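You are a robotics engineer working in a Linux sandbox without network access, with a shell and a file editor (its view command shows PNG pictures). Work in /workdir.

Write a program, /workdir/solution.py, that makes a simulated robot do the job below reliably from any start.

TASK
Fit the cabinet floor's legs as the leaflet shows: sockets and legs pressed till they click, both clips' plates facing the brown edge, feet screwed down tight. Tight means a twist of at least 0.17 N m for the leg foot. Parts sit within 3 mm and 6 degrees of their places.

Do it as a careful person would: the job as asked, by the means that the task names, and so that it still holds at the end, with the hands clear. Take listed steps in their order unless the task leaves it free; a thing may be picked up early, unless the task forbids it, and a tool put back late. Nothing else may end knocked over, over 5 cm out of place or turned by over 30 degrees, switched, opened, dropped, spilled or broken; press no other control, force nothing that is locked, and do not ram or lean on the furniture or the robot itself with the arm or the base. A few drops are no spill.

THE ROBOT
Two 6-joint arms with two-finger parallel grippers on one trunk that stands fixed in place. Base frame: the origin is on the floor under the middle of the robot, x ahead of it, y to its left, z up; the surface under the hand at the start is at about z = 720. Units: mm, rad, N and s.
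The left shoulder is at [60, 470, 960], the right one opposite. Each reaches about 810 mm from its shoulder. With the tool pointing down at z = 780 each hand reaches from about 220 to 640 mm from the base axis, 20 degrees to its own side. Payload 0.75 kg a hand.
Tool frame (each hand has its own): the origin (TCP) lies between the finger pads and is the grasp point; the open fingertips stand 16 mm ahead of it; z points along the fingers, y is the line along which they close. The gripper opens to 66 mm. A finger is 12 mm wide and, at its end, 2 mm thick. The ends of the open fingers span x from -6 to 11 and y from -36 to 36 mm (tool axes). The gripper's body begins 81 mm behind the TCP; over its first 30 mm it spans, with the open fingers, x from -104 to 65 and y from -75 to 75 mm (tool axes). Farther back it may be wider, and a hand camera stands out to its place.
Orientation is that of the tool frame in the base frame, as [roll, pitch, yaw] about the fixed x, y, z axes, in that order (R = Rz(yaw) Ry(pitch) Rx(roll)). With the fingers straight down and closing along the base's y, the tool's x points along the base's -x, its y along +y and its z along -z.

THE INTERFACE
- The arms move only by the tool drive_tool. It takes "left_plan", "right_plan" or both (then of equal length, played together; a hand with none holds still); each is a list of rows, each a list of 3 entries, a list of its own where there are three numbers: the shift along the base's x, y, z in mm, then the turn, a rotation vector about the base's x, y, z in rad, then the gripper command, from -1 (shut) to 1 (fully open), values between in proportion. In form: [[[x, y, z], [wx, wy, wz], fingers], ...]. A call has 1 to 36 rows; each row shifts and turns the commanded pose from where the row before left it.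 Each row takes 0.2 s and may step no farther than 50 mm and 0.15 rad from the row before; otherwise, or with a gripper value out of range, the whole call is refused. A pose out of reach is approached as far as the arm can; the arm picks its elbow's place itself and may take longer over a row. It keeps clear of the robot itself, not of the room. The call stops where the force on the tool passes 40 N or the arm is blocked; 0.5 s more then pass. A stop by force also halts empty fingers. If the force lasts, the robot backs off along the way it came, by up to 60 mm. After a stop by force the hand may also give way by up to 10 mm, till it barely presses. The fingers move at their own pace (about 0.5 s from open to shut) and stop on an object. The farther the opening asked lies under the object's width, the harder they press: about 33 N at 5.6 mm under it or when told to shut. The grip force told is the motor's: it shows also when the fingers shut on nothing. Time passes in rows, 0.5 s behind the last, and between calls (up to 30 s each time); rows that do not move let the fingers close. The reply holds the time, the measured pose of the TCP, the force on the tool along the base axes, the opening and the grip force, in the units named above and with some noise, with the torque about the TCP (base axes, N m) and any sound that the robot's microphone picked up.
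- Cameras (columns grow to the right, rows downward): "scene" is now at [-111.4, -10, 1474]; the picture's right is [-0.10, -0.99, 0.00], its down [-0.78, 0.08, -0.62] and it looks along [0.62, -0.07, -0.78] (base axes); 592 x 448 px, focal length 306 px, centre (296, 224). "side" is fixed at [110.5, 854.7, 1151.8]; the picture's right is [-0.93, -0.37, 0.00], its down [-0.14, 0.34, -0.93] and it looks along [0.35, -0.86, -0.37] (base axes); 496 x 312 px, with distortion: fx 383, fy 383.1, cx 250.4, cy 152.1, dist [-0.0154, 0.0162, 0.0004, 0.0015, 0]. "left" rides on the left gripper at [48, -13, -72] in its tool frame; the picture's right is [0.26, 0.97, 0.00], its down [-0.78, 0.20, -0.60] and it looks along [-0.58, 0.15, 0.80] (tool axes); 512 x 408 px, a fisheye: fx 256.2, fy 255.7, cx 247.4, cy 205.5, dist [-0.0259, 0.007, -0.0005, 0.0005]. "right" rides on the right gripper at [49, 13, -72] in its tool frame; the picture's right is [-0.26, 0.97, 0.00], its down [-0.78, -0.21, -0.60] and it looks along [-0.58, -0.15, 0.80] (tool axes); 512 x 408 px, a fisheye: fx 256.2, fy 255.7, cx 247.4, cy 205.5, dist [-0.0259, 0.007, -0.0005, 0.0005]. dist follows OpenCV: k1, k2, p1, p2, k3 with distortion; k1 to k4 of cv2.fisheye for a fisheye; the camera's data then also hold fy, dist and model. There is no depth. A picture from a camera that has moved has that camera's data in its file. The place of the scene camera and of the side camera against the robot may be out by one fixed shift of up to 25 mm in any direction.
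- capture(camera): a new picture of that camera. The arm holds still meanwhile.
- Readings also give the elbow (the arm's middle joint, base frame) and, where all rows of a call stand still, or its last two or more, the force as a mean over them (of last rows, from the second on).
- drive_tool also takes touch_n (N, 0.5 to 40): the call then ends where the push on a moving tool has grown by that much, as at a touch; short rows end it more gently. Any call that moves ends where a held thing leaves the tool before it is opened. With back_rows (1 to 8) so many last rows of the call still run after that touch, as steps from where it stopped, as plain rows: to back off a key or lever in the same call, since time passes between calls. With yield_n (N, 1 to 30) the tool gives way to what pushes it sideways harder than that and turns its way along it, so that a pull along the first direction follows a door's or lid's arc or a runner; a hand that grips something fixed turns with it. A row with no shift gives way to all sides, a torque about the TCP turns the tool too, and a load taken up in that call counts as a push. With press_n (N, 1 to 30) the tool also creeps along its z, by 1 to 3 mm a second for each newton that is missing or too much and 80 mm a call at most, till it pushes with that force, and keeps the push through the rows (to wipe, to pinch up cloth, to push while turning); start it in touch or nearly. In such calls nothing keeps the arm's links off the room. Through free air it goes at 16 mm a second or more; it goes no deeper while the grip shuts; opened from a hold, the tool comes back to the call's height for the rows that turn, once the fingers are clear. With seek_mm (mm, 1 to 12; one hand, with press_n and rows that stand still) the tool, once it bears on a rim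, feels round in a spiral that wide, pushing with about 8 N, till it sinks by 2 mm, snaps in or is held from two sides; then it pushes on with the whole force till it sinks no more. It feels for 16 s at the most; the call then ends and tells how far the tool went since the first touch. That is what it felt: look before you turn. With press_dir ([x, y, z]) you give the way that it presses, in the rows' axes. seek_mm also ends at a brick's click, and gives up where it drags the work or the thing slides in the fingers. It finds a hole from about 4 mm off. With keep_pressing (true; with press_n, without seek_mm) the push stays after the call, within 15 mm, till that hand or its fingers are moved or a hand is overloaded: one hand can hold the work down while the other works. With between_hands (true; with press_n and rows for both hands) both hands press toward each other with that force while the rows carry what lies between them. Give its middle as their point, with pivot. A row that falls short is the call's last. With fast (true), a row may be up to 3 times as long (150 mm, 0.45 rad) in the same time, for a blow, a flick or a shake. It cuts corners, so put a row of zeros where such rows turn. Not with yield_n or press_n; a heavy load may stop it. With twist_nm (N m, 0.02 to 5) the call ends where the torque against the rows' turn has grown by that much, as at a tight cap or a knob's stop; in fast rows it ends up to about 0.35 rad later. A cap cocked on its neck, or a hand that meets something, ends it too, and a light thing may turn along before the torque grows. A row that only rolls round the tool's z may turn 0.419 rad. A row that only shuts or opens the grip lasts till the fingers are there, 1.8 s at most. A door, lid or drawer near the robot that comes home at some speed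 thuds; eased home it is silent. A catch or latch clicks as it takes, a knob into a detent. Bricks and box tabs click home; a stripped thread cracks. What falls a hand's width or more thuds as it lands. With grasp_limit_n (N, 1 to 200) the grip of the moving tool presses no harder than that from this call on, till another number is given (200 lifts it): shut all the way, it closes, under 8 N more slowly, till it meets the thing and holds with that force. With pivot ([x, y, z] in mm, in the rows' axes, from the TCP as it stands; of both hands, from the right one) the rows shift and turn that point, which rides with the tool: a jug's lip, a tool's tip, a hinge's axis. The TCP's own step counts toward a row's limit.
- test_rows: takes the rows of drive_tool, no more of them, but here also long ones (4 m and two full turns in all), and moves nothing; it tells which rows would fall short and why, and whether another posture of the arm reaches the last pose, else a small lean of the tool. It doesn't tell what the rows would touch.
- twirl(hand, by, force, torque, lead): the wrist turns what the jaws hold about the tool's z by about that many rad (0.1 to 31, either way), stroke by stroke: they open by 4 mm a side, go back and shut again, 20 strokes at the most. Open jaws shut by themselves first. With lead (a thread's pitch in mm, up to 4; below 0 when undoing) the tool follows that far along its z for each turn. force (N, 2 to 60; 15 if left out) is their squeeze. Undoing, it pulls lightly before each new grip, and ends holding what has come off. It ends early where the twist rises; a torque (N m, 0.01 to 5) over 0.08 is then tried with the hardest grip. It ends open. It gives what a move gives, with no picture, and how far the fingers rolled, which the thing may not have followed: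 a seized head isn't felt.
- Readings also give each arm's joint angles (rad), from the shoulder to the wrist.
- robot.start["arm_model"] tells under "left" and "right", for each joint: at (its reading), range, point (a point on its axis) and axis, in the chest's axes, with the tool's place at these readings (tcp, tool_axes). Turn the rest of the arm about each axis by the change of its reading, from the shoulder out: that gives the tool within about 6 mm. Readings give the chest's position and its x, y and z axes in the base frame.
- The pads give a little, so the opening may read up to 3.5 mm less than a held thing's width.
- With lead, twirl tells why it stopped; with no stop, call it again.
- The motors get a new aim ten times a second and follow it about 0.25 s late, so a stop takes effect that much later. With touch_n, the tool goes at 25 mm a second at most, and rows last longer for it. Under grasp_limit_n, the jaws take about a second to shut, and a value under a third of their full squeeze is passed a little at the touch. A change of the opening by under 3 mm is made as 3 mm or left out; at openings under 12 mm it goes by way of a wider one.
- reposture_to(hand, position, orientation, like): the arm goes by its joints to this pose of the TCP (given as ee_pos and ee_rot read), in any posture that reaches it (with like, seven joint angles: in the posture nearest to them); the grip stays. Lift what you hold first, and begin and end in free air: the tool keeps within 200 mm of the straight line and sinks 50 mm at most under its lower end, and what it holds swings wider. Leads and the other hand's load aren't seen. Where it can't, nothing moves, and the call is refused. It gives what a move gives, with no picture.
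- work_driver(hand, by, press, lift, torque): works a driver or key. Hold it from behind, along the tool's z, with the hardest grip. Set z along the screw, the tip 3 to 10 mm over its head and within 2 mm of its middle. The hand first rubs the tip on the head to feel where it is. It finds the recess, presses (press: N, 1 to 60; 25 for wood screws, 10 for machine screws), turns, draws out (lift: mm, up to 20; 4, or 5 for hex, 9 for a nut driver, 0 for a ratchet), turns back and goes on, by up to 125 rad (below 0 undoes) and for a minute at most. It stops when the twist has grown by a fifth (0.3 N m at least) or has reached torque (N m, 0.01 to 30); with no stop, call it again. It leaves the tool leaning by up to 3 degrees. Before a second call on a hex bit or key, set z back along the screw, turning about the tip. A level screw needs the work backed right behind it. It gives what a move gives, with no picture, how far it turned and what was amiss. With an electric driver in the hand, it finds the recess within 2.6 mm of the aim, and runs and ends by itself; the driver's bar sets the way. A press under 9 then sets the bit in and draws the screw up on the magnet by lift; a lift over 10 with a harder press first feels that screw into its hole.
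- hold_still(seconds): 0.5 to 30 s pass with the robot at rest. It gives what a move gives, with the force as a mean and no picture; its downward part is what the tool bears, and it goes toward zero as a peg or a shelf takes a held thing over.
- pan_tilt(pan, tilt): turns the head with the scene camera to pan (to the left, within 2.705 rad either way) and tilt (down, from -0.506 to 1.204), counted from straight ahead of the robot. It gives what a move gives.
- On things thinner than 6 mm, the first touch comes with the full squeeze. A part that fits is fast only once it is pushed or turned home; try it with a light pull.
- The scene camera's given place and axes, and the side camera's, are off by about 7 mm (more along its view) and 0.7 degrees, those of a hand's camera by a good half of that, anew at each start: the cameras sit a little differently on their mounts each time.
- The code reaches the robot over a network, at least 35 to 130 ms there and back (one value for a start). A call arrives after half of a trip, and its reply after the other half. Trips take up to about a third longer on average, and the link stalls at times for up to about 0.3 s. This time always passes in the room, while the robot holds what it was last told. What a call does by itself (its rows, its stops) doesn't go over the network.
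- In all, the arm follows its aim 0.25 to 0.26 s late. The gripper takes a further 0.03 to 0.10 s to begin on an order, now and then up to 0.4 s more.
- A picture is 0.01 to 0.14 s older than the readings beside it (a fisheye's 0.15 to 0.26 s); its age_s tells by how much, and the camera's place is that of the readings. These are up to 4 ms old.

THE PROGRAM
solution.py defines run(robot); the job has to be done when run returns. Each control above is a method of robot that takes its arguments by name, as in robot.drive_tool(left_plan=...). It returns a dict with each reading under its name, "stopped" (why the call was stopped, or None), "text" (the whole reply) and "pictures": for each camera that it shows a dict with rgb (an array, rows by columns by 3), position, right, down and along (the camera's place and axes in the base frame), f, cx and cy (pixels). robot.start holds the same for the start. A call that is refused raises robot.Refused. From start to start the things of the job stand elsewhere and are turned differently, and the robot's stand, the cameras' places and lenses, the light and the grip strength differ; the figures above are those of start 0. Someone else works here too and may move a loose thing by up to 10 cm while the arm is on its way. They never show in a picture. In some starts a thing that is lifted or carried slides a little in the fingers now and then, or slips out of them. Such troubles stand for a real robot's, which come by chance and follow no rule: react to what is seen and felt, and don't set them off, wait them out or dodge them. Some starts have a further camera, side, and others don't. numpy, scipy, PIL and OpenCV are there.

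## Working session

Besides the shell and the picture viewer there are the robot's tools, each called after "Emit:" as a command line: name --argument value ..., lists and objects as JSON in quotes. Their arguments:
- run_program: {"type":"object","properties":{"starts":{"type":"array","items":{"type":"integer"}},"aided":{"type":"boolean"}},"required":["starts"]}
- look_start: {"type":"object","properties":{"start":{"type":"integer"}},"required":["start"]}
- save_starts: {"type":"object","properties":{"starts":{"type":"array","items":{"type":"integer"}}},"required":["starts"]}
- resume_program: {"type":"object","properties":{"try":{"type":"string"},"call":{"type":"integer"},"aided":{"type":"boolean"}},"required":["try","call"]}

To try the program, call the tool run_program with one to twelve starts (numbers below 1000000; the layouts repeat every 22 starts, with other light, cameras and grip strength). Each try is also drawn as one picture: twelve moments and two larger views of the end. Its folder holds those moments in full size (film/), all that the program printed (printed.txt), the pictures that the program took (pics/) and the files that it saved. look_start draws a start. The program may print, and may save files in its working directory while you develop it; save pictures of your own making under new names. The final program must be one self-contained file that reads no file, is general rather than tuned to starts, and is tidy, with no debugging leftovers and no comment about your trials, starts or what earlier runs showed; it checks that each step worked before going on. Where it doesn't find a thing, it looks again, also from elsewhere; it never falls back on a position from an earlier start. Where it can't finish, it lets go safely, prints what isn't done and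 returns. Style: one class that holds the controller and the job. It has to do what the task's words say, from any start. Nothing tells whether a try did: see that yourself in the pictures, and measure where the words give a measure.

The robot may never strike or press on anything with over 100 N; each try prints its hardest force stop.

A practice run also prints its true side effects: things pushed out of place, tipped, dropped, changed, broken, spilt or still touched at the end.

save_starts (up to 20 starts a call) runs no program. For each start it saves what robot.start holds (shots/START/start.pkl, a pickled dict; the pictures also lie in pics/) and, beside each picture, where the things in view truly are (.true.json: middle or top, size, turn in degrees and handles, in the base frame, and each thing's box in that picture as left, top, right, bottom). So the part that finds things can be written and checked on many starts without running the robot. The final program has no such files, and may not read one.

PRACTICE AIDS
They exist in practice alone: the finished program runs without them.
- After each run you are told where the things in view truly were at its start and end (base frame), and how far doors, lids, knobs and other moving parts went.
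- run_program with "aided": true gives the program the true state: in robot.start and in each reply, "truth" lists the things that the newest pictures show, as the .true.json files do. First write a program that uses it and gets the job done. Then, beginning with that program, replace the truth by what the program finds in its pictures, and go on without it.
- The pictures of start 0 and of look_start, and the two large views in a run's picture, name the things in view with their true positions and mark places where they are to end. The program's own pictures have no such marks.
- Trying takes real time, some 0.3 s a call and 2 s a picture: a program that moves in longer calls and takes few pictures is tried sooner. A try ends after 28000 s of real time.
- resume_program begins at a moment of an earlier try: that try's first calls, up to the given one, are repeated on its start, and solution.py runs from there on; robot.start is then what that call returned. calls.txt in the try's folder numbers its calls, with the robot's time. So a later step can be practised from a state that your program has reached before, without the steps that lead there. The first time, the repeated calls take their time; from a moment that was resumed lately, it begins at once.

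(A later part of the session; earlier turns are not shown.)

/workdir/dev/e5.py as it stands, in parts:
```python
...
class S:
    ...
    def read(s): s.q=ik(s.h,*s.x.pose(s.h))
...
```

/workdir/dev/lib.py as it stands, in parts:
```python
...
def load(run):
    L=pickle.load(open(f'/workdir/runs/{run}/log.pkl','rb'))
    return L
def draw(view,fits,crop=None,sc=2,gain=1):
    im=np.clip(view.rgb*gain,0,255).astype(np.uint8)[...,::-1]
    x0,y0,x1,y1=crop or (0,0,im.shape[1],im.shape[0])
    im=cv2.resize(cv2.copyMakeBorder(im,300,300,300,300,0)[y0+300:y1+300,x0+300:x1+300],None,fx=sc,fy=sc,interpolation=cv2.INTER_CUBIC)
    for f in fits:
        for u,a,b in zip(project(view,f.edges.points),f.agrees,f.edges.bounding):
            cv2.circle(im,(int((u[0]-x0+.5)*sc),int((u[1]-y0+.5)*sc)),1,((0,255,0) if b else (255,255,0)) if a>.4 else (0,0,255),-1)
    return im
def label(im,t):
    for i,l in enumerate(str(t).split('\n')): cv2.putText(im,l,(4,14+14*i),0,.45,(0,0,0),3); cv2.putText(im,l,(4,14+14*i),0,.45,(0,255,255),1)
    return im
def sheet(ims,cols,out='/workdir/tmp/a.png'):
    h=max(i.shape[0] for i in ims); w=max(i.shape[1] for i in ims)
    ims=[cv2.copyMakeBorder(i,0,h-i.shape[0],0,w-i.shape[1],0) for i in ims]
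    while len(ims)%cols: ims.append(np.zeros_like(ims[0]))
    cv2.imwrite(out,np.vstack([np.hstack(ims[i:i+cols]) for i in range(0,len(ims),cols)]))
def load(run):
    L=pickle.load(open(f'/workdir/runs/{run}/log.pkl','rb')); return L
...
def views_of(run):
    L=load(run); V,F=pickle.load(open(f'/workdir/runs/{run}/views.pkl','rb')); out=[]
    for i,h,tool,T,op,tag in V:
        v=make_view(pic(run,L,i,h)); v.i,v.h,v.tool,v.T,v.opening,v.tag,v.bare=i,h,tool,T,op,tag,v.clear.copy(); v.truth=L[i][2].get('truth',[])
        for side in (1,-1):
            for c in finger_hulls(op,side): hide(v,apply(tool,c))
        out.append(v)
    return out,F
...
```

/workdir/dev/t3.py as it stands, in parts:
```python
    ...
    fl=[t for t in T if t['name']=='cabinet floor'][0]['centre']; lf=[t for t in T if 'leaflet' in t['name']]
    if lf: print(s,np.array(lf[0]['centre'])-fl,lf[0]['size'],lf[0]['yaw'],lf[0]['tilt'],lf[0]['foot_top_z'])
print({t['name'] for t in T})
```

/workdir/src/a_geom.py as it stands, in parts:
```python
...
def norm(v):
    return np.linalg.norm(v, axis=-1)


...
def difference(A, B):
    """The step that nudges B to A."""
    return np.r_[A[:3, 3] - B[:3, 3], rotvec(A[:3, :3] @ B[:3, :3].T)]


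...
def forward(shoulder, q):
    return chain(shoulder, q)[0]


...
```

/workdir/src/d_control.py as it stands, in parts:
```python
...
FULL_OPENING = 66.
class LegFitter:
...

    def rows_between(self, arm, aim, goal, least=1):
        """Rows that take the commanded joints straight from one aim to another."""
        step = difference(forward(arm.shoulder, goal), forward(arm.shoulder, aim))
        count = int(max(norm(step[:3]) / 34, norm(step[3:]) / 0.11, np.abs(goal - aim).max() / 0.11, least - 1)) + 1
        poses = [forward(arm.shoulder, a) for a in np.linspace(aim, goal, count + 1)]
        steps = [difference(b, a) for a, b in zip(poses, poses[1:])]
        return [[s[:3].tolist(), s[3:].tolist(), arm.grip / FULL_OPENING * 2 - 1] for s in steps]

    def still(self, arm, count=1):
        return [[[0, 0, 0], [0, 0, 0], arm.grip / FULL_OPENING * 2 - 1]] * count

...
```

Emit:
run_program --starts '[1,3,5,6,7,8,9,10,11,12,13,14]' --aided true

```text
start 1: the program ran to its end; ended at 151 s after 65 calls; force stops 0; side effects: none; picture: runs/016_start1/film.png
truly, at the start (base frame, mm): toe-kick clip middle [334.0, 497.0, 734.0], turned -122.0 degrees; toe-kick clip middle [427.0, -193.0, 739.0], turned 18.0 degrees; leg socket middle [330.0, 320.0, 750.0], turned -32.0 degrees; cabinet leg middle [562.0, 500.0, 743.0], turned 90.0 degrees; leg foot middle [420.0, 494.0, 735.0], turned 129.0 degrees; leg socket middle [465.0, -431.0, 737.0], turned -175.0 degrees; cabinet leg middle [538.0, -447.0, 736.0], turned -15.0 degrees; leg foot middle [341.0, -302.0, 747.0], turned -167.0 degrees; leg socket middle [497.0, 279.0, 749.0], turned 117.0 degrees; cabinet leg middle [308.0, 408.0, 748.0], turned -89.0 degrees; leg foot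 middle [388.0, 405.0, 747.0], turned 178.0 degrees; leg socket middle [531.0, -285.0, 749.0], turned 168.0 degrees; cabinet leg middle [292.0, -374.0, 746.0], turned -180.0 degrees; leg foot middle [425.0, -267.0, 747.0], turned -101.0 degrees; cabinet floor middle [460.0, 40.0, 741.0], turned -90.0 degrees; cabinet legs kit board middle [460.0, 40.0, 734.0], turned -90.0 degrees
truly, at the end (base frame, mm): toe-kick clip middle [334.0, 497.0, 734.0], turned -122.0 degrees; toe-kick clip middle [427.0, -193.0, 739.0], turned 18.0 degrees; leg socket middle [330.0, 320.0, 750.0], turned -32.0 degrees; cabinet leg middle [562.0, 500.0, 743.0], turned 90.0 degrees; leg foot middle [420.0, 494.0, 735.0], turned 129.0 degrees; leg socket middle [465.0, -431.0, 737.0], turned -175.0 degrees; cabinet leg middle [538.0, -447.0, 736.0], turned -15.0 degrees; leg foot middle [341.0, -302.0, 747.0], turned -167.0 degrees; leg socket middle [497.0, 279.0, 749.0], turned 117.0 degrees; cabinet leg middle [308.0, 408.0, 748.0], turned -89.0 degrees; leg foot middle [388.0, 405.0, 747.0], turned 178.0 degrees; leg socket middle [531.0, -285.0, 749.0], turned 168.0 degrees; cabinet leg middle [292.0, -374.0, 746.0], turned -180.0 degrees; leg foot middle [425.0, -267.0, 747.0], turned -101.0 degrees

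start 3: the program ran to its end; ended at 154 s after 65 calls; force stops 0; side effects: none; picture: runs/016_start3/film.png
truly, at the start (base frame, mm): toe-kick clip middle [503.0, 530.0, 727.0], turned -47.0 degrees; toe-kick clip middle [456.0, -260.0, 739.0], turned 1.0 degrees; leg socket middle [480.0, 296.0, 749.0], turned 28.0 degrees; cabinet leg middle [326.0, 111.0, 736.0], turned 105.0 degrees; leg foot middle [588.0, 541.0, 735.0], turned 78.0 degrees; leg socket middle [373.0, -273.0, 749.0], turned 1.0 degrees; cabinet leg middle [387.0, -428.0, 742.0], turned -90.0 degrees; leg foot middle [332.0, -199.0, 737.0], turned 159.0 degrees; leg socket middle [704.0, 398.0, 737.0], turned 50.0 degrees; cabinet leg middle [380.0, 380.0, 748.0], turned -94.0 degrees; leg foot middle [381.0, 509.0, 735.0], turned -87.0 degrees; leg socket middle [595.0, -215.0, 751.0], turned -90.0 degrees; cabinet leg middle [650.0, -396.0, 748.0], turned -1.0 degrees; leg foot middle [657.0, -285.0, 747.0], turned -4.0 degrees; cabinet floor middle [510.0, 40.0, 741.0], turned -90.0 degrees; cabinet legs kit board middle [510.0, 40.0, 734.0], turned -90.0 degrees
truly, at the end (base frame, mm): toe-kick clip middle [503.0, 530.0, 727.0], turned -47.0 degrees; toe-kick clip middle [456.0, -260.0, 739.0], turned 1.0 degrees; leg socket middle [480.0, 296.0, 749.0], turned 28.0 degrees; cabinet leg middle [326.0, 111.0, 736.0], turned 105.0 degrees; leg foot middle [588.0, 541.0, 735.0], turned 78.0 degrees; leg socket middle [373.0, -273.0, 749.0], turned 1.0 degrees; cabinet leg middle [387.0, -428.0, 742.0], turned -90.0 degrees; leg foot middle [332.0, -199.0, 737.0], turned 159.0 degrees; leg socket middle [704.0, 398.0, 737.0], turned 50.0 degrees; cabinet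 leg middle [380.0, 380.0, 748.0], turned -94.0 degrees; leg foot middle [381.0, 509.0, 735.0], turned -87.0 degrees; leg socket middle [595.0, -215.0, 751.0], turned -90.0 degrees; cabinet leg middle [650.0, -396.0, 748.0], turned -1.0 degrees; leg foot middle [657.0, -285.0, 747.0], turned -4.0 degrees

start 5: the program ran to its end; ended at 150 s after 65 calls; force stops 0; side effects: none; picture: runs/016_start5/film.png
truly, at the start (base frame, mm): toe-kick clip middle [540.0, 416.0, 739.0], turned -179.0 degrees; toe-kick clip middle [701.0, -186.0, 727.0], turned -109.0 degrees; leg socket middle [329.0, 438.0, 737.0], turned 77.0 degrees; cabinet leg middle [365.0, 128.0, 748.0], turned -91.0 degrees; leg foot middle [473.0, 331.0, 747.0], turned 18.0 degrees; leg socket middle [359.0, -181.0, 749.0], turned 87.0 degrees; cabinet leg middle [365.0, -321.0, 748.0], turned -177.0 degrees; leg foot middle [425.0, -397.0, 735.0], turned -18.0 degrees; leg socket middle [666.0, 399.0, 743.0], turned 4.0 degrees; cabinet leg middle [596.0, 581.0, 736.0], turned 110.0 degrees; leg foot middle [680.0, 492.0, 735.0], turned 46.0 degrees; leg socket middle [471.0, -165.0, 749.0], turned 124.0 degrees; cabinet leg middle [365.0, -246.0, 748.0], turned -175.0 degrees; leg foot middle [688.0, -298.0, 737.0], turned 91.0 degrees; cabinet floor middle [510.0, 90.0, 741.0], turned -90.0 degrees; cabinet legs kit board middle [510.0, 90.0, 734.0], turned -90.0 degrees
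truly, at the end (base frame, mm): toe-kick clip middle [540.0, 416.0, 739.0], turned -179.0 degrees; toe-kick clip middle [701.0, -186.0, 727.0], turned -109.0 degrees; leg socket middle [329.0, 438.0, 737.0], turned 77.0 degrees; cabinet leg middle [365.0, 128.0, 748.0], turned -91.0 degrees; leg foot middle [473.0, 331.0, 747.0], turned 18.0 degrees; leg socket middle [359.0, -181.0, 749.0], turned 87.0 degrees; cabinet leg middle [365.0, -321.0, 748.0], turned -177.0 degrees; leg foot middle [425.0, -397.0, 735.0], turned -18.0 degrees; leg socket middle [666.0, 399.0, 743.0], turned 4.0 degrees; cabinet leg middle [596.0, 581.0, 736.0], turned 110.0 degrees; leg foot middle [680.0, 492.0, 735.0], turned 46.0 degrees; leg socket middle [471.0, -165.0, 749.0], turned 124.0 degrees; cabinet leg middle [365.0, -246.0, 748.0], turned -175.0 degrees; leg foot middle [688.0, -298.0, 737.0], turned 91.0 degrees; cabinet floor middle [510.0, 90.0, 741.0], turned -90.0 degrees; cabinet legs kit board middle [510.0, 90.0, 734.0], turned -90.0 degrees
Traceback (most recent call last):
  File "solution.py", line 898, in run
    try: main(r,J)
         ~~~~^^^^^
  File "solution.py", line 908, in main
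    J.park(A)
    ~~~~~~^^^
  File "solution.py", line 680, in park
    return self.follow(arm, [home], rest=0) if self.floor is None else self.travel(arm, home, rest=0)
                                                                       ~~~~~~~~~~~^^^^^^^^^^^^^^^^^^^
  File "solution.py", line 662, in travel
    return self.follow(arm, way + [ends[1]], rest)
           ~~~~~~~~~~~^^^^^^^^^^^^^^^^^^^^^^^^^^^^
  File "solution.py", line 602, in follow
    reply = self.drive(arm, rows + self.still(arm, rest), **options)
  File "solution.py", line 576, in drive
    reply = self.take_in(self.robot.drive_tool(**{arm.name + '_plan': rows[first:first + 36]}, **options))
                         ~~~~~~~~~~~~~~~~~~~~~^^^^^^^^^^^^^^^^^^^^^^^^^^^^^^^^^^^^^^^^^^^^^^^^^^^^^^^^^^^
  File "solution.py", line 815, in f
    o=getattr(s.r,name)(**kw); LOG.append((name,kw,_strip(o)))
Refused: row 1 steps farther than a row can; nothing moved

start 6: the program ran to its end; ended at 149 s after 65 calls; force stops 0; side effects: none; picture: runs/016_start6/film.png
truly, at the start (base frame, mm): toe-kick clip middle [468.0, 286.0, 739.0], turned 176.0 degrees; toe-kick clip middle [344.0, -63.0, 735.0], turned -149.0 degrees; leg socket middle [324.0, 363.0, 737.0], turned 99.0 degrees; cabinet leg middle [480.0, 442.0, 748.0], turned -143.0 degrees; leg foot middle [372.0, 468.0, 747.0], turned -159.0 degrees; leg socket middle [431.0, -315.0, 749.0], turned -59.0 degrees; cabinet leg middle [329.0, -366.0, 742.0], turned 180.0 degrees; leg foot middle [508.0, -222.0, 747.0], turned 130.0 degrees; leg socket middle [583.0, 381.0, 749.0], turned 101.0 degrees; cabinet leg middle [662.0, 503.0, 743.0], turned 90.0 degrees; leg foot middle [513.0, 525.0, 735.0], turned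 90.0 degrees; leg socket middle [394.0, -443.0, 737.0], turned -163.0 degrees; cabinet leg middle [457.0, -464.0, 736.0], turned 80.0 degrees; leg foot middle [616.0, -440.0, 735.0], turned -77.0 degrees; cabinet floor middle [510.0, 40.0, 741.0], turned -90.0 degrees; cabinet legs kit board middle [510.0, 40.0, 734.0], turned -90.0 degrees
truly, at the end (base frame, mm): toe-kick clip middle [468.0, 286.0, 739.0], turned 176.0 degrees; toe-kick clip middle [344.0, -63.0, 735.0], turned -149.0 degrees; leg socket middle [324.0, 363.0, 737.0], turned 99.0 degrees; cabinet leg middle [480.0, 442.0, 748.0], turned -143.0 degrees; leg foot middle [372.0, 468.0, 747.0], turned -159.0 degrees; leg socket middle [431.0, -315.0, 749.0], turned -59.0 degrees; cabinet leg middle [329.0, -366.0, 742.0], turned 180.0 degrees; leg foot middle [508.0, -222.0, 747.0], turned 130.0 degrees; leg socket middle [583.0, 381.0, 749.0], turned 101.0 degrees; cabinet leg middle [662.0, 503.0, 743.0], turned 90.0 degrees; leg foot middle [513.0, 525.0, 735.0], turned 90.0 degrees; leg socket middle [394.0, -443.0, 737.0], turned -163.0 degrees; cabinet leg middle [457.0, -464.0, 736.0], turned 80.0 degrees; leg foot middle [616.0, -440.0, 735.0], turned -77.0 degrees

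start 7: the program ran to its end; ended at 162 s after 66 calls; force stops 0; side effects: none; picture: runs/016_start7/film.png
truly, at the start (base frame, mm): toe-kick clip middle [557.0, 500.0, 727.0], turned -91.0 degrees; toe-kick clip middle [597.0, -435.0, 727.0], turned 33.0 degrees; leg socket middle [422.0, 405.0, 749.0], turned 143.0 degrees; cabinet leg middle [605.0, 414.0, 748.0], turned -9.0 degrees; leg foot middle [354.0, 529.0, 735.0], turned 115.0 degrees; leg socket middle [297.0, -417.0, 738.0], turned -159.0 degrees; cabinet leg middle [306.0, -220.0, 748.0], turned 161.0 degrees; leg foot middle [464.0, -433.0, 735.0], turned -150.0 degrees; leg socket middle [527.0, 348.0, 749.0], turned -119.0 degrees; cabinet leg middle [309.0, 220.0, 748.0], turned -115.0 degrees; leg foot middle [335.0, 394.0, 747.0], turned -70.0 degrees; leg socket middle [524.0, -255.0, 749.0], turned -45.0 degrees; cabinet leg middle [615.0, -328.0, 748.0], turned 55.0 degrees; leg foot middle [639.0, -222.0, 737.0], turned -73.0 degrees; cabinet floor middle [460.0, 40.0, 741.0], turned -90.0 degrees; cabinet legs kit board middle [460.0, 40.0, 734.0], turned -90.0 degrees
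truly, at the end (base frame, mm): toe-kick clip middle [557.0, 500.0, 727.0], turned -91.0 degrees; toe-kick clip middle [597.0, -435.0, 727.0], turned 33.0 degrees; leg socket middle [422.0, 405.0, 749.0], turned 143.0 degrees; cabinet leg middle [605.0, 414.0, 748.0], turned -9.0 degrees; leg foot middle [354.0, 529.0, 735.0], turned 115.0 degrees; leg socket middle [297.0, -417.0, 738.0], turned -159.0 degrees; cabinet leg middle [306.0, -220.0, 748.0], turned 161.0 degrees; leg foot middle [464.0, -433.0, 735.0], turned -150.0 degrees; leg socket middle [527.0, 348.0, 749.0], turned -119.0 degrees; cabinet leg middle [309.0, 220.0, 748.0], turned -115.0 degrees; leg foot middle [335.0, 394.0, 747.0], turned -70.0 degrees; leg socket middle [524.0, -255.0, 749.0], turned -45.0 degrees; cabinet leg middle [615.0, -328.0, 748.0], turned 55.0 degrees; leg foot middle [639.0, -222.0, 737.0], turned -73.0 degrees

start 8: the program ran to its end; ended at 159 s after 66 calls; force stops 0; side effects: none; picture: runs/016_start8/film.png
truly, at the start (base frame, mm): toe-kick clip middle [442.0, 213.0, 739.0], turned -163.0 degrees; toe-kick clip middle [459.0, -407.0, 739.0], turned 113.0 degrees; leg socket middle [327.0, 376.0, 749.0], turned 173.0 degrees; cabinet leg middle [637.0, 325.0, 736.0], turned -91.0 degrees; leg foot middle [406.0, 330.0, 748.0], turned -177.0 degrees; leg socket middle [323.0, -521.0, 738.0], turned -76.0 degrees; cabinet leg middle [305.0, -307.0, 748.0], turned -165.0 degrees; leg foot middle [586.0, -553.0, 735.0], turned 88.0 degrees; leg socket middle [363.0, 245.0, 749.0], turned 143.0 degrees; cabinet leg middle [582.0, 430.0, 736.0], turned -156.0 degrees; leg foot middle [545.0, 281.0, 747.0], turned -75.0 degrees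; leg socket middle [533.0, -322.0, 751.0], turned -170.0 degrees; cabinet leg middle [566.0, -490.0, 748.0], turned -145.0 degrees; leg foot middle [695.0, -328.0, 735.0], turned -109.0 degrees; cabinet floor middle [460.0, -60.0, 741.0], turned -90.0 degrees; cabinet legs kit board middle [460.0, -60.0, 734.0], turned -90.0 degrees
truly, at the end (base frame, mm): toe-kick clip middle [442.0, 213.0, 739.0], turned -163.0 degrees; toe-kick clip middle [459.0, -407.0, 739.0], turned 113.0 degrees; leg socket middle [327.0, 376.0, 749.0], turned 173.0 degrees; cabinet leg middle [637.0, 325.0, 736.0], turned -91.0 degrees; leg foot middle [406.0, 330.0, 748.0], turned -177.0 degrees; leg socket middle [323.0, -521.0, 738.0], turned -76.0 degrees; cabinet leg middle [305.0, -307.0, 748.0], turned -165.0 degrees; leg foot middle [586.0, -553.0, 735.0], turned 88.0 degrees; leg socket middle [363.0, 245.0, 749.0], turned 143.0 degrees; cabinet leg middle [582.0, 430.0, 736.0], turned -156.0 degrees; leg foot middle [545.0, 281.0, 747.0], turned -75.0 degrees; leg socket middle [533.0, -322.0, 751.0], turned -170.0 degrees; cabinet leg middle [566.0, -490.0, 748.0], turned -145.0 degrees; leg foot middle [695.0, -328.0, 735.0], turned -109.0 degrees

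start 9: the program ran to its end; ended at 158 s after 66 calls; force stops 0; side effects: none; picture: runs/016_start9/film.png
truly, at the start (base frame, mm): toe-kick clip middle [356.0, 298.0, 739.0], turned -27.0 degrees; toe-kick clip middle [540.0, -318.0, 739.0], turned 100.0 degrees; leg socket middle [356.0, 409.0, 737.0], turned 3.0 degrees; cabinet leg middle [427.0, 421.0, 736.0], turned -52.0 degrees; leg foot middle [485.0, 277.0, 747.0], turned 82.0 degrees; leg socket middle [347.0, -340.0, 742.0], turned 134.0 degrees; cabinet leg middle [481.0, -355.0, 748.0], turned 15.0 degrees; leg foot middle [643.0, -454.0, 747.0], turned 128.0 degrees; leg socket middle [582.0, 293.0, 749.0], turned 89.0 degrees; cabinet leg middle [514.0, 198.0, 748.0], turned -39.0 degrees; leg foot middle [600.0, 395.0, 735.0], turned -150.0 degrees; leg socket middle [530.0, -534.0, 737.0], turned 14.0 degrees; cabinet leg middle [662.0, -320.0, 748.0], turned 12.0 degrees; leg foot middle [377.0, -538.0, 735.0], turned -156.0 degrees; cabinet floor middle [510.0, -60.0, 741.0], turned -90.0 degrees; cabinet legs kit board middle [510.0, -60.0, 734.0], turned -90.0 degrees
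truly, at the end (base frame, mm): toe-kick clip middle [356.0, 298.0, 739.0], turned -27.0 degrees; toe-kick clip middle [540.0, -318.0, 739.0], turned 100.0 degrees; leg socket middle [356.0, 409.0, 737.0], turned 3.0 degrees; cabinet leg middle [427.0, 421.0, 736.0], turned -52.0 degrees; leg foot middle [485.0, 277.0, 747.0], turned 82.0 degrees; leg socket middle [347.0, -340.0, 742.0], turned 134.0 degrees; cabinet leg middle [481.0, -355.0, 748.0], turned 15.0 degrees; leg foot middle [643.0, -454.0, 747.0], turned 128.0 degrees; leg socket middle [582.0, 293.0, 749.0], turned 89.0 degrees; cabinet leg middle [514.0, 198.0, 748.0], turned -39.0 degrees; leg foot middle [600.0, 395.0, 735.0], turned -150.0 degrees; leg socket middle [530.0, -534.0, 737.0], turned 14.0 degrees; cabinet leg middle [662.0, -320.0, 748.0], turned 12.0 degrees; leg foot middle [377.0, -538.0, 735.0], turned -156.0 degrees

start 10: the program ran to its end; ended at 156 s after 66 calls; force stops 0; side effects: none; picture: runs/016_start10/film.png
truly, at the start (base frame, mm): toe-kick clip middle [514.0, 284.0, 739.0], turned -119.0 degrees; toe-kick clip middle [448.0, -282.0, 739.0], turned 170.0 degrees; leg socket middle [340.0, 202.0, 743.0], turned -15.0 degrees; cabinet leg middle [391.0, 600.0, 736.0], turned 71.0 degrees; leg foot middle [429.0, 519.0, 735.0], turned 123.0 degrees; leg socket middle [562.0, -406.0, 742.0], turned -35.0 degrees; cabinet leg middle [642.0, -184.0, 748.0], turned 169.0 degrees; leg foot middle [455.0, -358.0, 748.0], turned -69.0 degrees; leg socket middle [429.0, 394.0, 749.0], turned -135.0 degrees; cabinet leg middle [702.0, 377.0, 736.0], turned 11.0 degrees; leg foot middle [634.0, 502.0, 737.0], turned 158.0 degrees; leg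 socket middle [331.0, -247.0, 737.0], turned 77.0 degrees; cabinet leg middle [665.0, -282.0, 748.0], turned -12.0 degrees; leg foot middle [361.0, -432.0, 735.0], turned -67.0 degrees; cabinet floor middle [510.0, 40.0, 741.0], turned -90.0 degrees; cabinet legs kit board middle [510.0, 40.0, 734.0], turned -90.0 degrees
truly, at the end (base frame, mm): toe-kick clip middle [514.0, 284.0, 739.0], turned -119.0 degrees; toe-kick clip middle [448.0, -282.0, 739.0], turned 170.0 degrees; leg socket middle [340.0, 202.0, 743.0], turned -15.0 degrees; cabinet leg middle [391.0, 600.0, 736.0], turned 71.0 degrees; leg foot middle [429.0, 519.0, 735.0], turned 123.0 degrees; leg socket middle [562.0, -406.0, 742.0], turned -35.0 degrees; cabinet leg middle [642.0, -184.0, 748.0], turned 169.0 degrees; leg foot middle [455.0, -358.0, 748.0], turned -69.0 degrees; leg socket middle [429.0, 394.0, 749.0], turned -135.0 degrees; cabinet leg middle [702.0, 377.0, 736.0], turned 11.0 degrees; leg foot middle [634.0, 502.0, 737.0], turned 158.0 degrees; leg socket middle [331.0, -247.0, 737.0], turned 77.0 degrees; cabinet leg middle [665.0, -282.0, 748.0], turned -12.0 degrees; leg foot middle [361.0, -432.0, 735.0], turned -67.0 degrees

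start 11: the program ran to its end; ended at 160 s after 66 calls; force stops 0; side effects: none; picture: runs/016_start11/film.png
truly, at the start (base frame, mm): toe-kick clip middle [477.0, 173.0, 739.0], turned 12.0 degrees; toe-kick clip middle [375.0, -538.0, 727.0], turned -6.0 degrees; leg socket middle [301.0, -64.0, 749.0], turned -89.0 degrees; cabinet leg middle [462.0, 284.0, 748.0], turned -13.0 degrees; leg foot middle [280.0, 286.0, 737.0], turned -94.0 degrees; leg socket middle [433.0, -304.0, 749.0], turned -152.0 degrees; cabinet leg middle [310.0, -531.0, 736.0], turned 10.0 degrees; leg foot middle [657.0, -469.0, 737.0], turned -1.0 degrees; leg socket middle [545.0, 195.0, 751.0], turned -90.0 degrees; cabinet leg middle [303.0, 441.0, 736.0], turned 116.0 degrees; leg foot middle [619.0, 312.0, 747.0], turned -89.0 degrees; leg socket middle [521.0, -410.0, 749.0], turned 15.0 degrees; cabinet leg middle [325.0, -402.0, 748.0], turned -56.0 degrees; leg foot middle [640.0, -394.0, 735.0], turned -131.0 degrees; cabinet floor middle [460.0, -60.0, 741.0], turned -90.0 degrees; cabinet legs kit board middle [460.0, -60.0, 734.0], turned -90.0 degrees
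truly, at the end (base frame, mm): toe-kick clip middle [477.0, 173.0, 739.0], turned 12.0 degrees; toe-kick clip middle [375.0, -538.0, 727.0], turned -6.0 degrees; leg socket middle [301.0, -64.0, 749.0], turned -89.0 degrees; cabinet leg middle [462.0, 284.0, 748.0], turned -13.0 degrees; leg foot middle [280.0, 286.0, 737.0], turned -94.0 degrees; leg socket middle [433.0, -304.0, 749.0], turned -152.0 degrees; cabinet leg middle [310.0, -531.0, 736.0], turned 10.0 degrees; leg foot middle [657.0, -469.0, 737.0], turned -1.0 degrees; leg socket middle [545.0, 195.0, 751.0], turned -90.0 degrees; cabinet leg middle [303.0, 441.0, 736.0], turned 116.0 degrees; leg foot middle [619.0, 312.0, 747.0], turned -89.0 degrees; leg socket middle [521.0, -410.0, 749.0], turned 15.0 degrees; cabinet leg middle [325.0, -402.0, 748.0], turned -56.0 degrees; leg foot middle [640.0, -394.0, 735.0], turned -131.0 degrees

start 12: the program ran to its end; ended at 152 s after 65 calls; force stops 0; side effects: none; picture: runs/016_start12/film.png
truly, at the start (base frame, mm): toe-kick clip middle [378.0, 249.0, 739.0], turned -108.0 degrees; toe-kick clip middle [385.0, -299.0, 739.0], turned 11.0 degrees; leg socket middle [694.0, 241.0, 738.0], turned 37.0 degrees; cabinet leg middle [518.0, 227.0, 748.0], turned -132.0 degrees; leg foot middle [336.0, 144.0, 735.0], turned -24.0 degrees; leg socket middle [533.0, -496.0, 737.0], turned -87.0 degrees; cabinet leg middle [638.0, -475.0, 742.0], turned -90.0 degrees; leg foot middle [378.0, -428.0, 747.0], turned -7.0 degrees; leg socket middle [387.0, 333.0, 749.0], turned 152.0 degrees; cabinet leg middle [630.0, 373.0, 748.0], turned -136.0 degrees; leg foot middle [500.0, 462.0, 735.0], turned 46.0 degrees; leg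 socket middle [603.0, -318.0, 749.0], turned 71.0 degrees; cabinet leg middle [419.0, -504.0, 736.0], turned 145.0 degrees; leg foot middle [652.0, -393.0, 747.0], turned -98.0 degrees; cabinet floor middle [510.0, -10.0, 741.0], turned -90.0 degrees; cabinet legs kit board middle [510.0, -10.0, 734.0], turned -90.0 degrees
truly, at the end (base frame, mm): toe-kick clip middle [378.0, 249.0, 739.0], turned -108.0 degrees; toe-kick clip middle [385.0, -299.0, 739.0], turned 11.0 degrees; leg socket middle [694.0, 241.0, 738.0], turned 37.0 degrees; cabinet leg middle [518.0, 227.0, 748.0], turned -132.0 degrees; leg foot middle [336.0, 144.0, 735.0], turned -24.0 degrees; leg socket middle [533.0, -496.0, 737.0], turned -87.0 degrees; cabinet leg middle [638.0, -475.0, 742.0], turned -90.0 degrees; leg foot middle [378.0, -428.0, 747.0], turned -7.0 degrees; leg socket middle [387.0, 333.0, 749.0], turned 152.0 degrees; cabinet leg middle [630.0, 373.0, 748.0], turned -136.0 degrees; leg foot middle [500.0, 462.0, 735.0], turned 46.0 degrees; leg socket middle [603.0, -318.0, 749.0], turned 71.0 degrees; cabinet leg middle [419.0, -504.0, 736.0], turned 145.0 degrees; leg foot middle [652.0, -393.0, 747.0], turned -98.0 degrees

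start 13: the program ran to its end; ended at 161 s after 66 calls; force stops 0; side effects: none; picture: runs/016_start13/film.png
truly, at the start (base frame, mm): toe-kick clip middle [282.0, 250.0, 734.0], turned 76.0 degrees; toe-kick clip middle [640.0, -183.0, 734.0], turned 19.0 degrees; leg socket middle [640.0, 367.0, 738.0], turned 61.0 degrees; cabinet leg middle [595.0, 439.0, 748.0], turned 76.0 degrees; leg foot middle [280.0, 382.0, 737.0], turned -109.0 degrees; leg socket middle [298.0, -324.0, 743.0], turned 24.0 degrees; cabinet leg middle [600.0, -389.0, 736.0], turned -152.0 degrees; leg foot middle [428.0, -271.0, 747.0], turned 57.0 degrees; leg socket middle [448.0, 431.0, 749.0], turned -100.0 degrees; cabinet leg middle [398.0, 574.0, 736.0], turned 46.0 degrees; leg foot middle [610.0, 568.0, 735.0], turned -93.0 degrees; leg socket middle [297.0, -226.0, 743.0], turned -16.0 degrees; cabinet leg middle [442.0, -170.0, 748.0], turned -91.0 degrees; leg foot middle [570.0, -207.0, 747.0], turned 70.0 degrees; cabinet floor middle [460.0, 90.0, 741.0], turned -90.0 degrees; cabinet legs kit board middle [460.0, 90.0, 734.0], turned -90.0 degrees
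truly, at the end (base frame, mm): toe-kick clip middle [282.0, 250.0, 734.0], turned 76.0 degrees; toe-kick clip middle [640.0, -183.0, 734.0], turned 19.0 degrees; leg socket middle [640.0, 367.0, 738.0], turned 61.0 degrees; cabinet leg middle [595.0, 439.0, 748.0], turned 76.0 degrees; leg foot middle [280.0, 382.0, 737.0], turned -109.0 degrees; leg socket middle [298.0, -324.0, 743.0], turned 24.0 degrees; cabinet leg middle [600.0, -389.0, 736.0], turned -152.0 degrees; leg foot middle [428.0, -271.0, 747.0], turned 57.0 degrees; leg socket middle [448.0, 431.0, 749.0], turned -100.0 degrees; cabinet leg middle [398.0, 574.0, 736.0], turned 46.0 degrees; leg foot middle [610.0, 568.0, 735.0], turned -93.0 degrees; leg socket middle [297.0, -226.0, 743.0], turned -16.0 degrees; cabinet leg middle [442.0, -170.0, 748.0], turned -91.0 degrees; leg foot middle [570.0, -207.0, 747.0], turned 70.0 degrees

start 14: the program ran to its end; ended at 153 s after 65 calls; force stops 0; side effects: none; picture: runs/016_start14/film.png
truly, at the start (base frame, mm): toe-kick clip middle [299.0, 359.0, 740.0], turned -46.0 degrees; toe-kick clip middle [453.0, -209.0, 739.0], turned -136.0 degrees; leg socket middle [375.0, 295.0, 751.0], turned -90.0 degrees; cabinet leg middle [520.0, 539.0, 736.0], turned 47.0 degrees; leg foot middle [691.0, 344.0, 735.0], turned -93.0 degrees; leg socket middle [304.0, -247.0, 743.0], turned 14.0 degrees; cabinet leg middle [537.0, -296.0, 748.0], turned 99.0 degrees; leg foot middle [408.0, -366.0, 748.0], turned 0.0 degrees; leg socket middle [308.0, 508.0, 737.0], turned 16.0 degrees; cabinet leg middle [402.0, 408.0, 748.0], turned -178.0 degrees; leg foot middle [407.0, 513.0, 735.0], turned -175.0 degrees; leg socket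 middle [440.0, -287.0, 749.0], turned -82.0 degrees; cabinet leg middle [533.0, -439.0, 736.0], turned -22.0 degrees; leg foot middle [333.0, -432.0, 735.0], turned -63.0 degrees; cabinet floor middle [460.0, 40.0, 741.0], turned -90.0 degrees; cabinet legs kit board middle [460.0, 40.0, 734.0], turned -90.0 degrees
truly, at the end (base frame, mm): toe-kick clip middle [299.0, 359.0, 740.0], turned -46.0 degrees; toe-kick clip middle [453.0, -209.0, 739.0], turned -136.0 degrees; leg socket middle [375.0, 295.0, 751.0], turned -90.0 degrees; cabinet leg middle [520.0, 539.0, 736.0], turned 47.0 degrees; leg foot middle [691.0, 344.0, 735.0], turned -93.0 degrees; leg socket middle [304.0, -247.0, 743.0], turned 14.0 degrees; cabinet leg middle [537.0, -296.0, 748.0], turned 99.0 degrees; leg foot middle [408.0, -366.0, 748.0], turned 0.0 degrees; leg socket middle [308.0, 508.0, 737.0], turned 16.0 degrees; cabinet leg middle [402.0, 408.0, 748.0], turned -178.0 degrees; leg foot middle [407.0, 513.0, 735.0], turned -175.0 degrees; leg socket middle [440.0, -287.0, 749.0], turned -82.0 degrees; cabinet leg middle [533.0, -439.0, 736.0], turned -22.0 degrees; leg foot middle [333.0, -432.0, 735.0], turned -63.0 degrees
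```

```bash
cd /workdir; python3 - <<'E'
p='src/d_control.py'; s=open(p).read()
old=s[s.index("    def rows_between"):s.index("    def still")]
new='''    def rows_between(self, arm, aim, goal, count=1):
        """Rows, count or more, that take the commanded joints straight from one aim to another."""
        while True:
            poses = [forward(arm.shoulder, q) for q in np.linspace(aim, goal, count + 1)]
            steps = np.array([difference(b, a) for a, b in zip(poses, poses[1:])])
            excess = max(norm(steps[:, :3]).max() / 36, norm(steps[:, 3:]).max() / 0.13,
                         np.abs(goal - aim).max() / count / 0.13)
            if excess <= 1:
                return [[s[:3].tolist(), s[3:].tolist(), arm.grip / FULL_OPENING * 2 - 1] for s in steps]
            count = int(count * excess) + 1

'''
s=s.replace(old,new); open(p,'w').write(s)
E
grep -h -v dump runs/016_start*/out.txt | cut -c1-120 | grep -v '^.*cal True' | head -30
python3 - <<'E'
PARTS='abcd'
exec(open('/workdir/dev/lib.py').read())
V,F=views_of('016_start8'); V=[v for v in V if v.tag=='survey']
V2,F=views_of('016_start13'); V2=[v for v in V2 if v.tag=='survey']
sheet([label(draw(v,[],sc=1),'%d %s'%(v.i,v.h)) for v in V[:7]+V2[7:12]],4)
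E
```

```text
[4] leaflet [171.06  17.28 -20.71] [305. 216.   6.]
[4] leaflet [170.89  51.83 -21.07] [305. 216.   6.]
[4] leaflet [168.73 -22.55 -22.54] [305. 216.   6.]
[4] leaflet [164.95 -13.38 -21.14] [305. 216.   6.]
[4] leaflet [166.52   6.17 -19.17] [305. 216.   6.]
[4] leaflet [168.94 -12.74 -19.97] [305. 216.   6.]
[4] leaflet [159.01  45.79 -20.39] [305. 216.   6.]
[4] leaflet [172.3   27.07 -20.2 ] [305. 216.   6.]
[4] leaflet [164.57 -13.7  -21.9 ] [305. 216.   6.]
[4] leaflet [171.01   0.72 -20.43] [305. 216.   6.]
[4] leaflet [162.63  45.84 -20.93] [305. 216.   6.]
[4] leaflet [168.83   9.41 -20.88] [305. 216.   6.]
```

View /workdir/tmp/a.png

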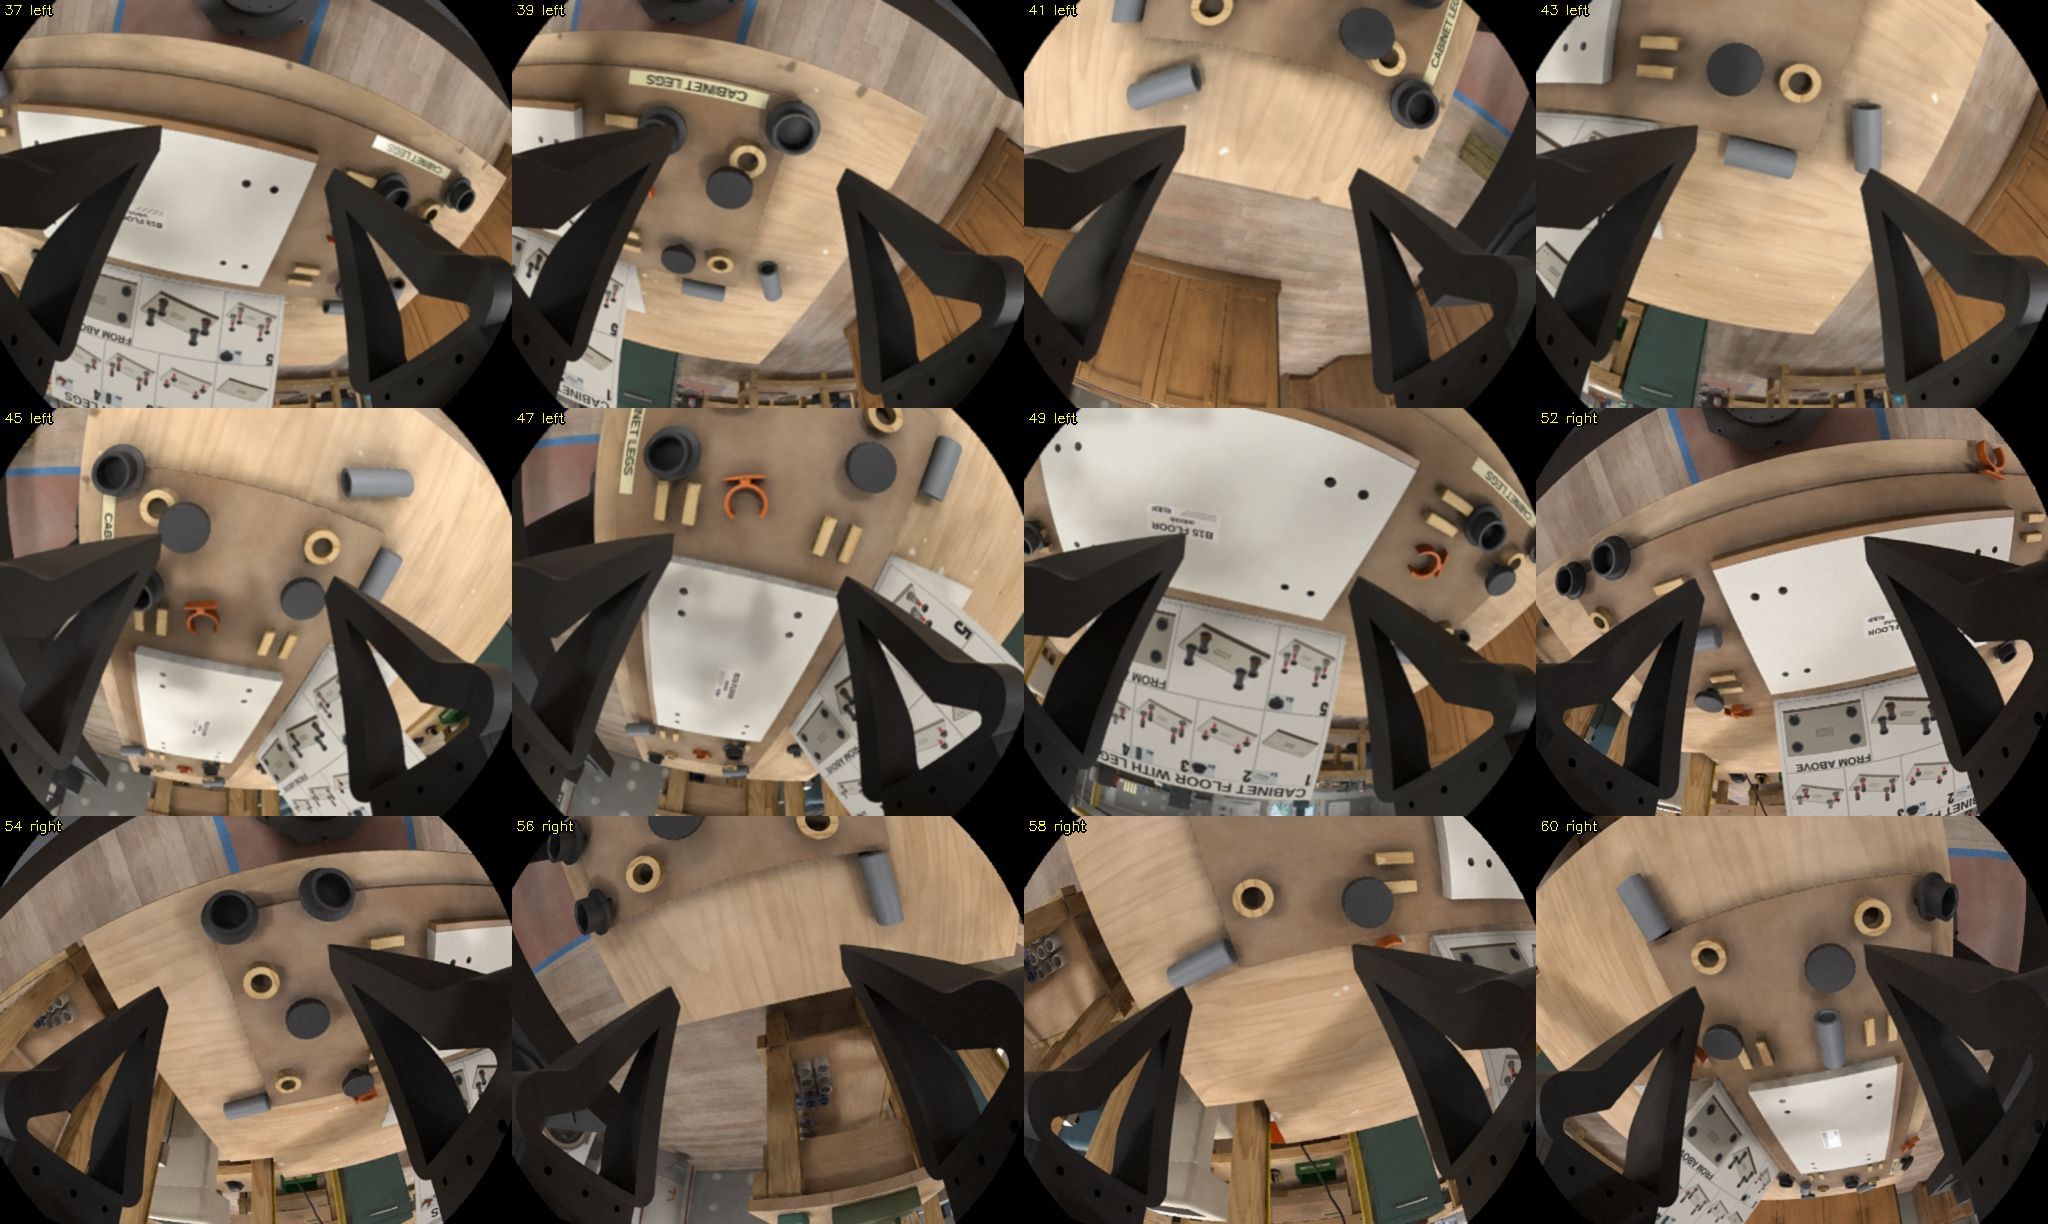

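```bash
cd /workdir; python3 - <<'E'
PARTS='abcd'
exec(open('/workdir/dev/lib.py').read())
from collections import Counter
C=Counter(); P=[]
for n in range(20):
    seen={}
    for f in glob.glob(f'shots/{n}/pics/*.true.json'):
        for t in json.load(open(f))['things']:
            seen[(t['name'],tuple(t.get('centre') or t.get('middle')))]=t
    fl=[t for t in seen.values() if t['name']=='cabinet floor'][0]['centre']
    for t in seen.values():
        if t['name'] in('cabinet floor','cabinet legs kit board'): continue
        C[(t['name'],t['tilt'],t['centre'][2],tuple(t['foot_top_z']))]+=1; P.append(np.subtract(t['centre'],fl)[:2]-[4.75,0])
for k in sorted(C): print(k,C[k],end='; ')
P=np.array(P); print('\n',P.min(0),P.max(0))
im=np.full((480,1260,3),255,np.uint8)
for p in P: cv2.circle(im,(int(630-p[1]),int(240-p[0])),3,(0,0,0),-1)
cv2.rectangle(im,(630-190,240-112),(630+190,240+122),(255,0,0));cv2.rectangle(im,(630-440,240-155),(630+440,240+165),(0,0,255)); cv2.imwrite('tmp/a.png',im)
E
```

```text
('cabinet leg', 72, 746.0, (719.0, 773.0)) 1; ('cabinet leg', 78, 743.0, (718.0, 768.0)) 1; ('cabinet leg', 78, 743.0, (719.0, 766.0)) 1; ('cabinet leg', 78, 743.0, (719.0, 767.0)) 2; ('cabinet leg', 79, 742.0, (719.0, 766.0)) 1; ('cabinet leg', 80, 742.0, (720.0, 764.0)) 1; ('cabinet leg', 90, 736.0, (714.0, 758.0)) 2; ('cabinet leg', 90, 736.0, (715.0, 758.0)) 1; ('cabinet leg', 90, 736.0, (716.0, 756.0)) 1; ('cabinet leg', 90, 736.0, (716.0, 757.0)) 1; ('cabinet leg', 90, 736.0, (720.0, 751.0)) 17; ('cabinet leg', 90, 736.0, (720.0, 752.0)) 1; ('cabinet leg', 90, 748.0, (732.0, 763.0)) 47; ('cabinet leg', 100, 742.0, (718.0, 766.0)) 1; ('cabinet leg', 106, 742.0, (715.0, 769.0)) 1; ('cabinet leg', 107, 739.0, (712.0, 765.0)) 1; ('leg foot', 0, 735.0, (720.0, 751.0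)) 37; ('leg foot', 0, 747.0, (732.0, 763.0)) 30; ('leg foot', 3, 748.0, (731.0, 765.0)) 1; ('leg foot', 5, 748.0, (730.0, 766.0)) 1; ('leg foot', 6, 748.0, (730.0, 767.0)) 1; ('leg foot', 50, 737.0, (702.0, 771.0)) 5; ('leg foot', 50, 737.0, (708.0, 765.0)) 3; ('leg foot', 180, 735.0, (720.0, 751.0)) 2; ('leg socket', 0, 737.0, (720.0, 755.0)) 9; ('leg socket', 0, 749.0, (732.0, 767.0)) 31; ('leg socket', 0, 751.0, (734.0, 769.0)) 10; ('leg socket', 1, 738.0, (720.0, 756.0)) 1; ('leg socket', 3, 738.0, (719.0, 757.0)) 1; ('leg socket', 3, 750.0, (731.0, 769.0)) 1; ('leg socket', 3, 750.0, (731.0, 770.0)) 1; ('leg socket', 5, 738.0, (718.0, 758.0)) 1; ('leg socket', 5, 739.0, (718.0, 759.0)) 1; ('leg socket', 6, 738.0, (718.0, 758.0)) 1; ('leg socket', 7, 738.0, (717.0, 758.0)) 1; ('leg socket', 22, 743.0, (716.0, 771.0)) 1; ('leg socket', 22, 743.0, (717.0, 770.0)) 3; ('leg socket', 23, 743.0, (714.0, 773.0)) 1; ('leg socket', 25, 737.0, (710.0, 765.0)) 4; ('leg socket', 25, 749.0, (722.0, 777.0)) 4; ('leg socket', 29, 737.0, (708.0, 766.0)) 1; ('leg socket', 29, 743.0, (709.0, 777.0)) 1; ('leg socket', 32, 743.0, (707.0, 778.0)) 1; ('leg socket', 34, 741.0, (705.0, 777.0)) 1; ('leg socket', 37, 742.0, (705.0, 779.0)) 5; ('toe-kick clip', 0, 727.0, (720.0, 735.0)) 8; ('toe-kick clip', 0, 739.0, (732.0, 747.0)) 22; ('toe-kick clip', 16, 734.0, (720.0, 748.0)) 1; ('toe-kick clip', 17, 734.0, (720.0, 748.0)) 1; ('toe-kick clip', 19, 734.0, (720.0, 747.0)) 1; ('toe-kick clip', 19, 734.0, (720.0, 748.0)) 1; ('toe-kick clip', 19, 735.0, (719.0, 752.0)) 1; ('toe-kick clip', 21, 735.0, (719.0, 752.0)) 1; ('toe-kick clip', 23, 735.0, (720.0, 750.0)) 1; ('toe-kick clip', 24, 735.0, (720.0, 750.0)) 1; ('toe-kick clip', 24, 736.0, (720.0, 751.0)) 1; ('toe-kick clip', 27, 740.0, (720.0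, 760.0)) 1; 
 [-197.75 -541.  ] [230.25 560.  ]
```

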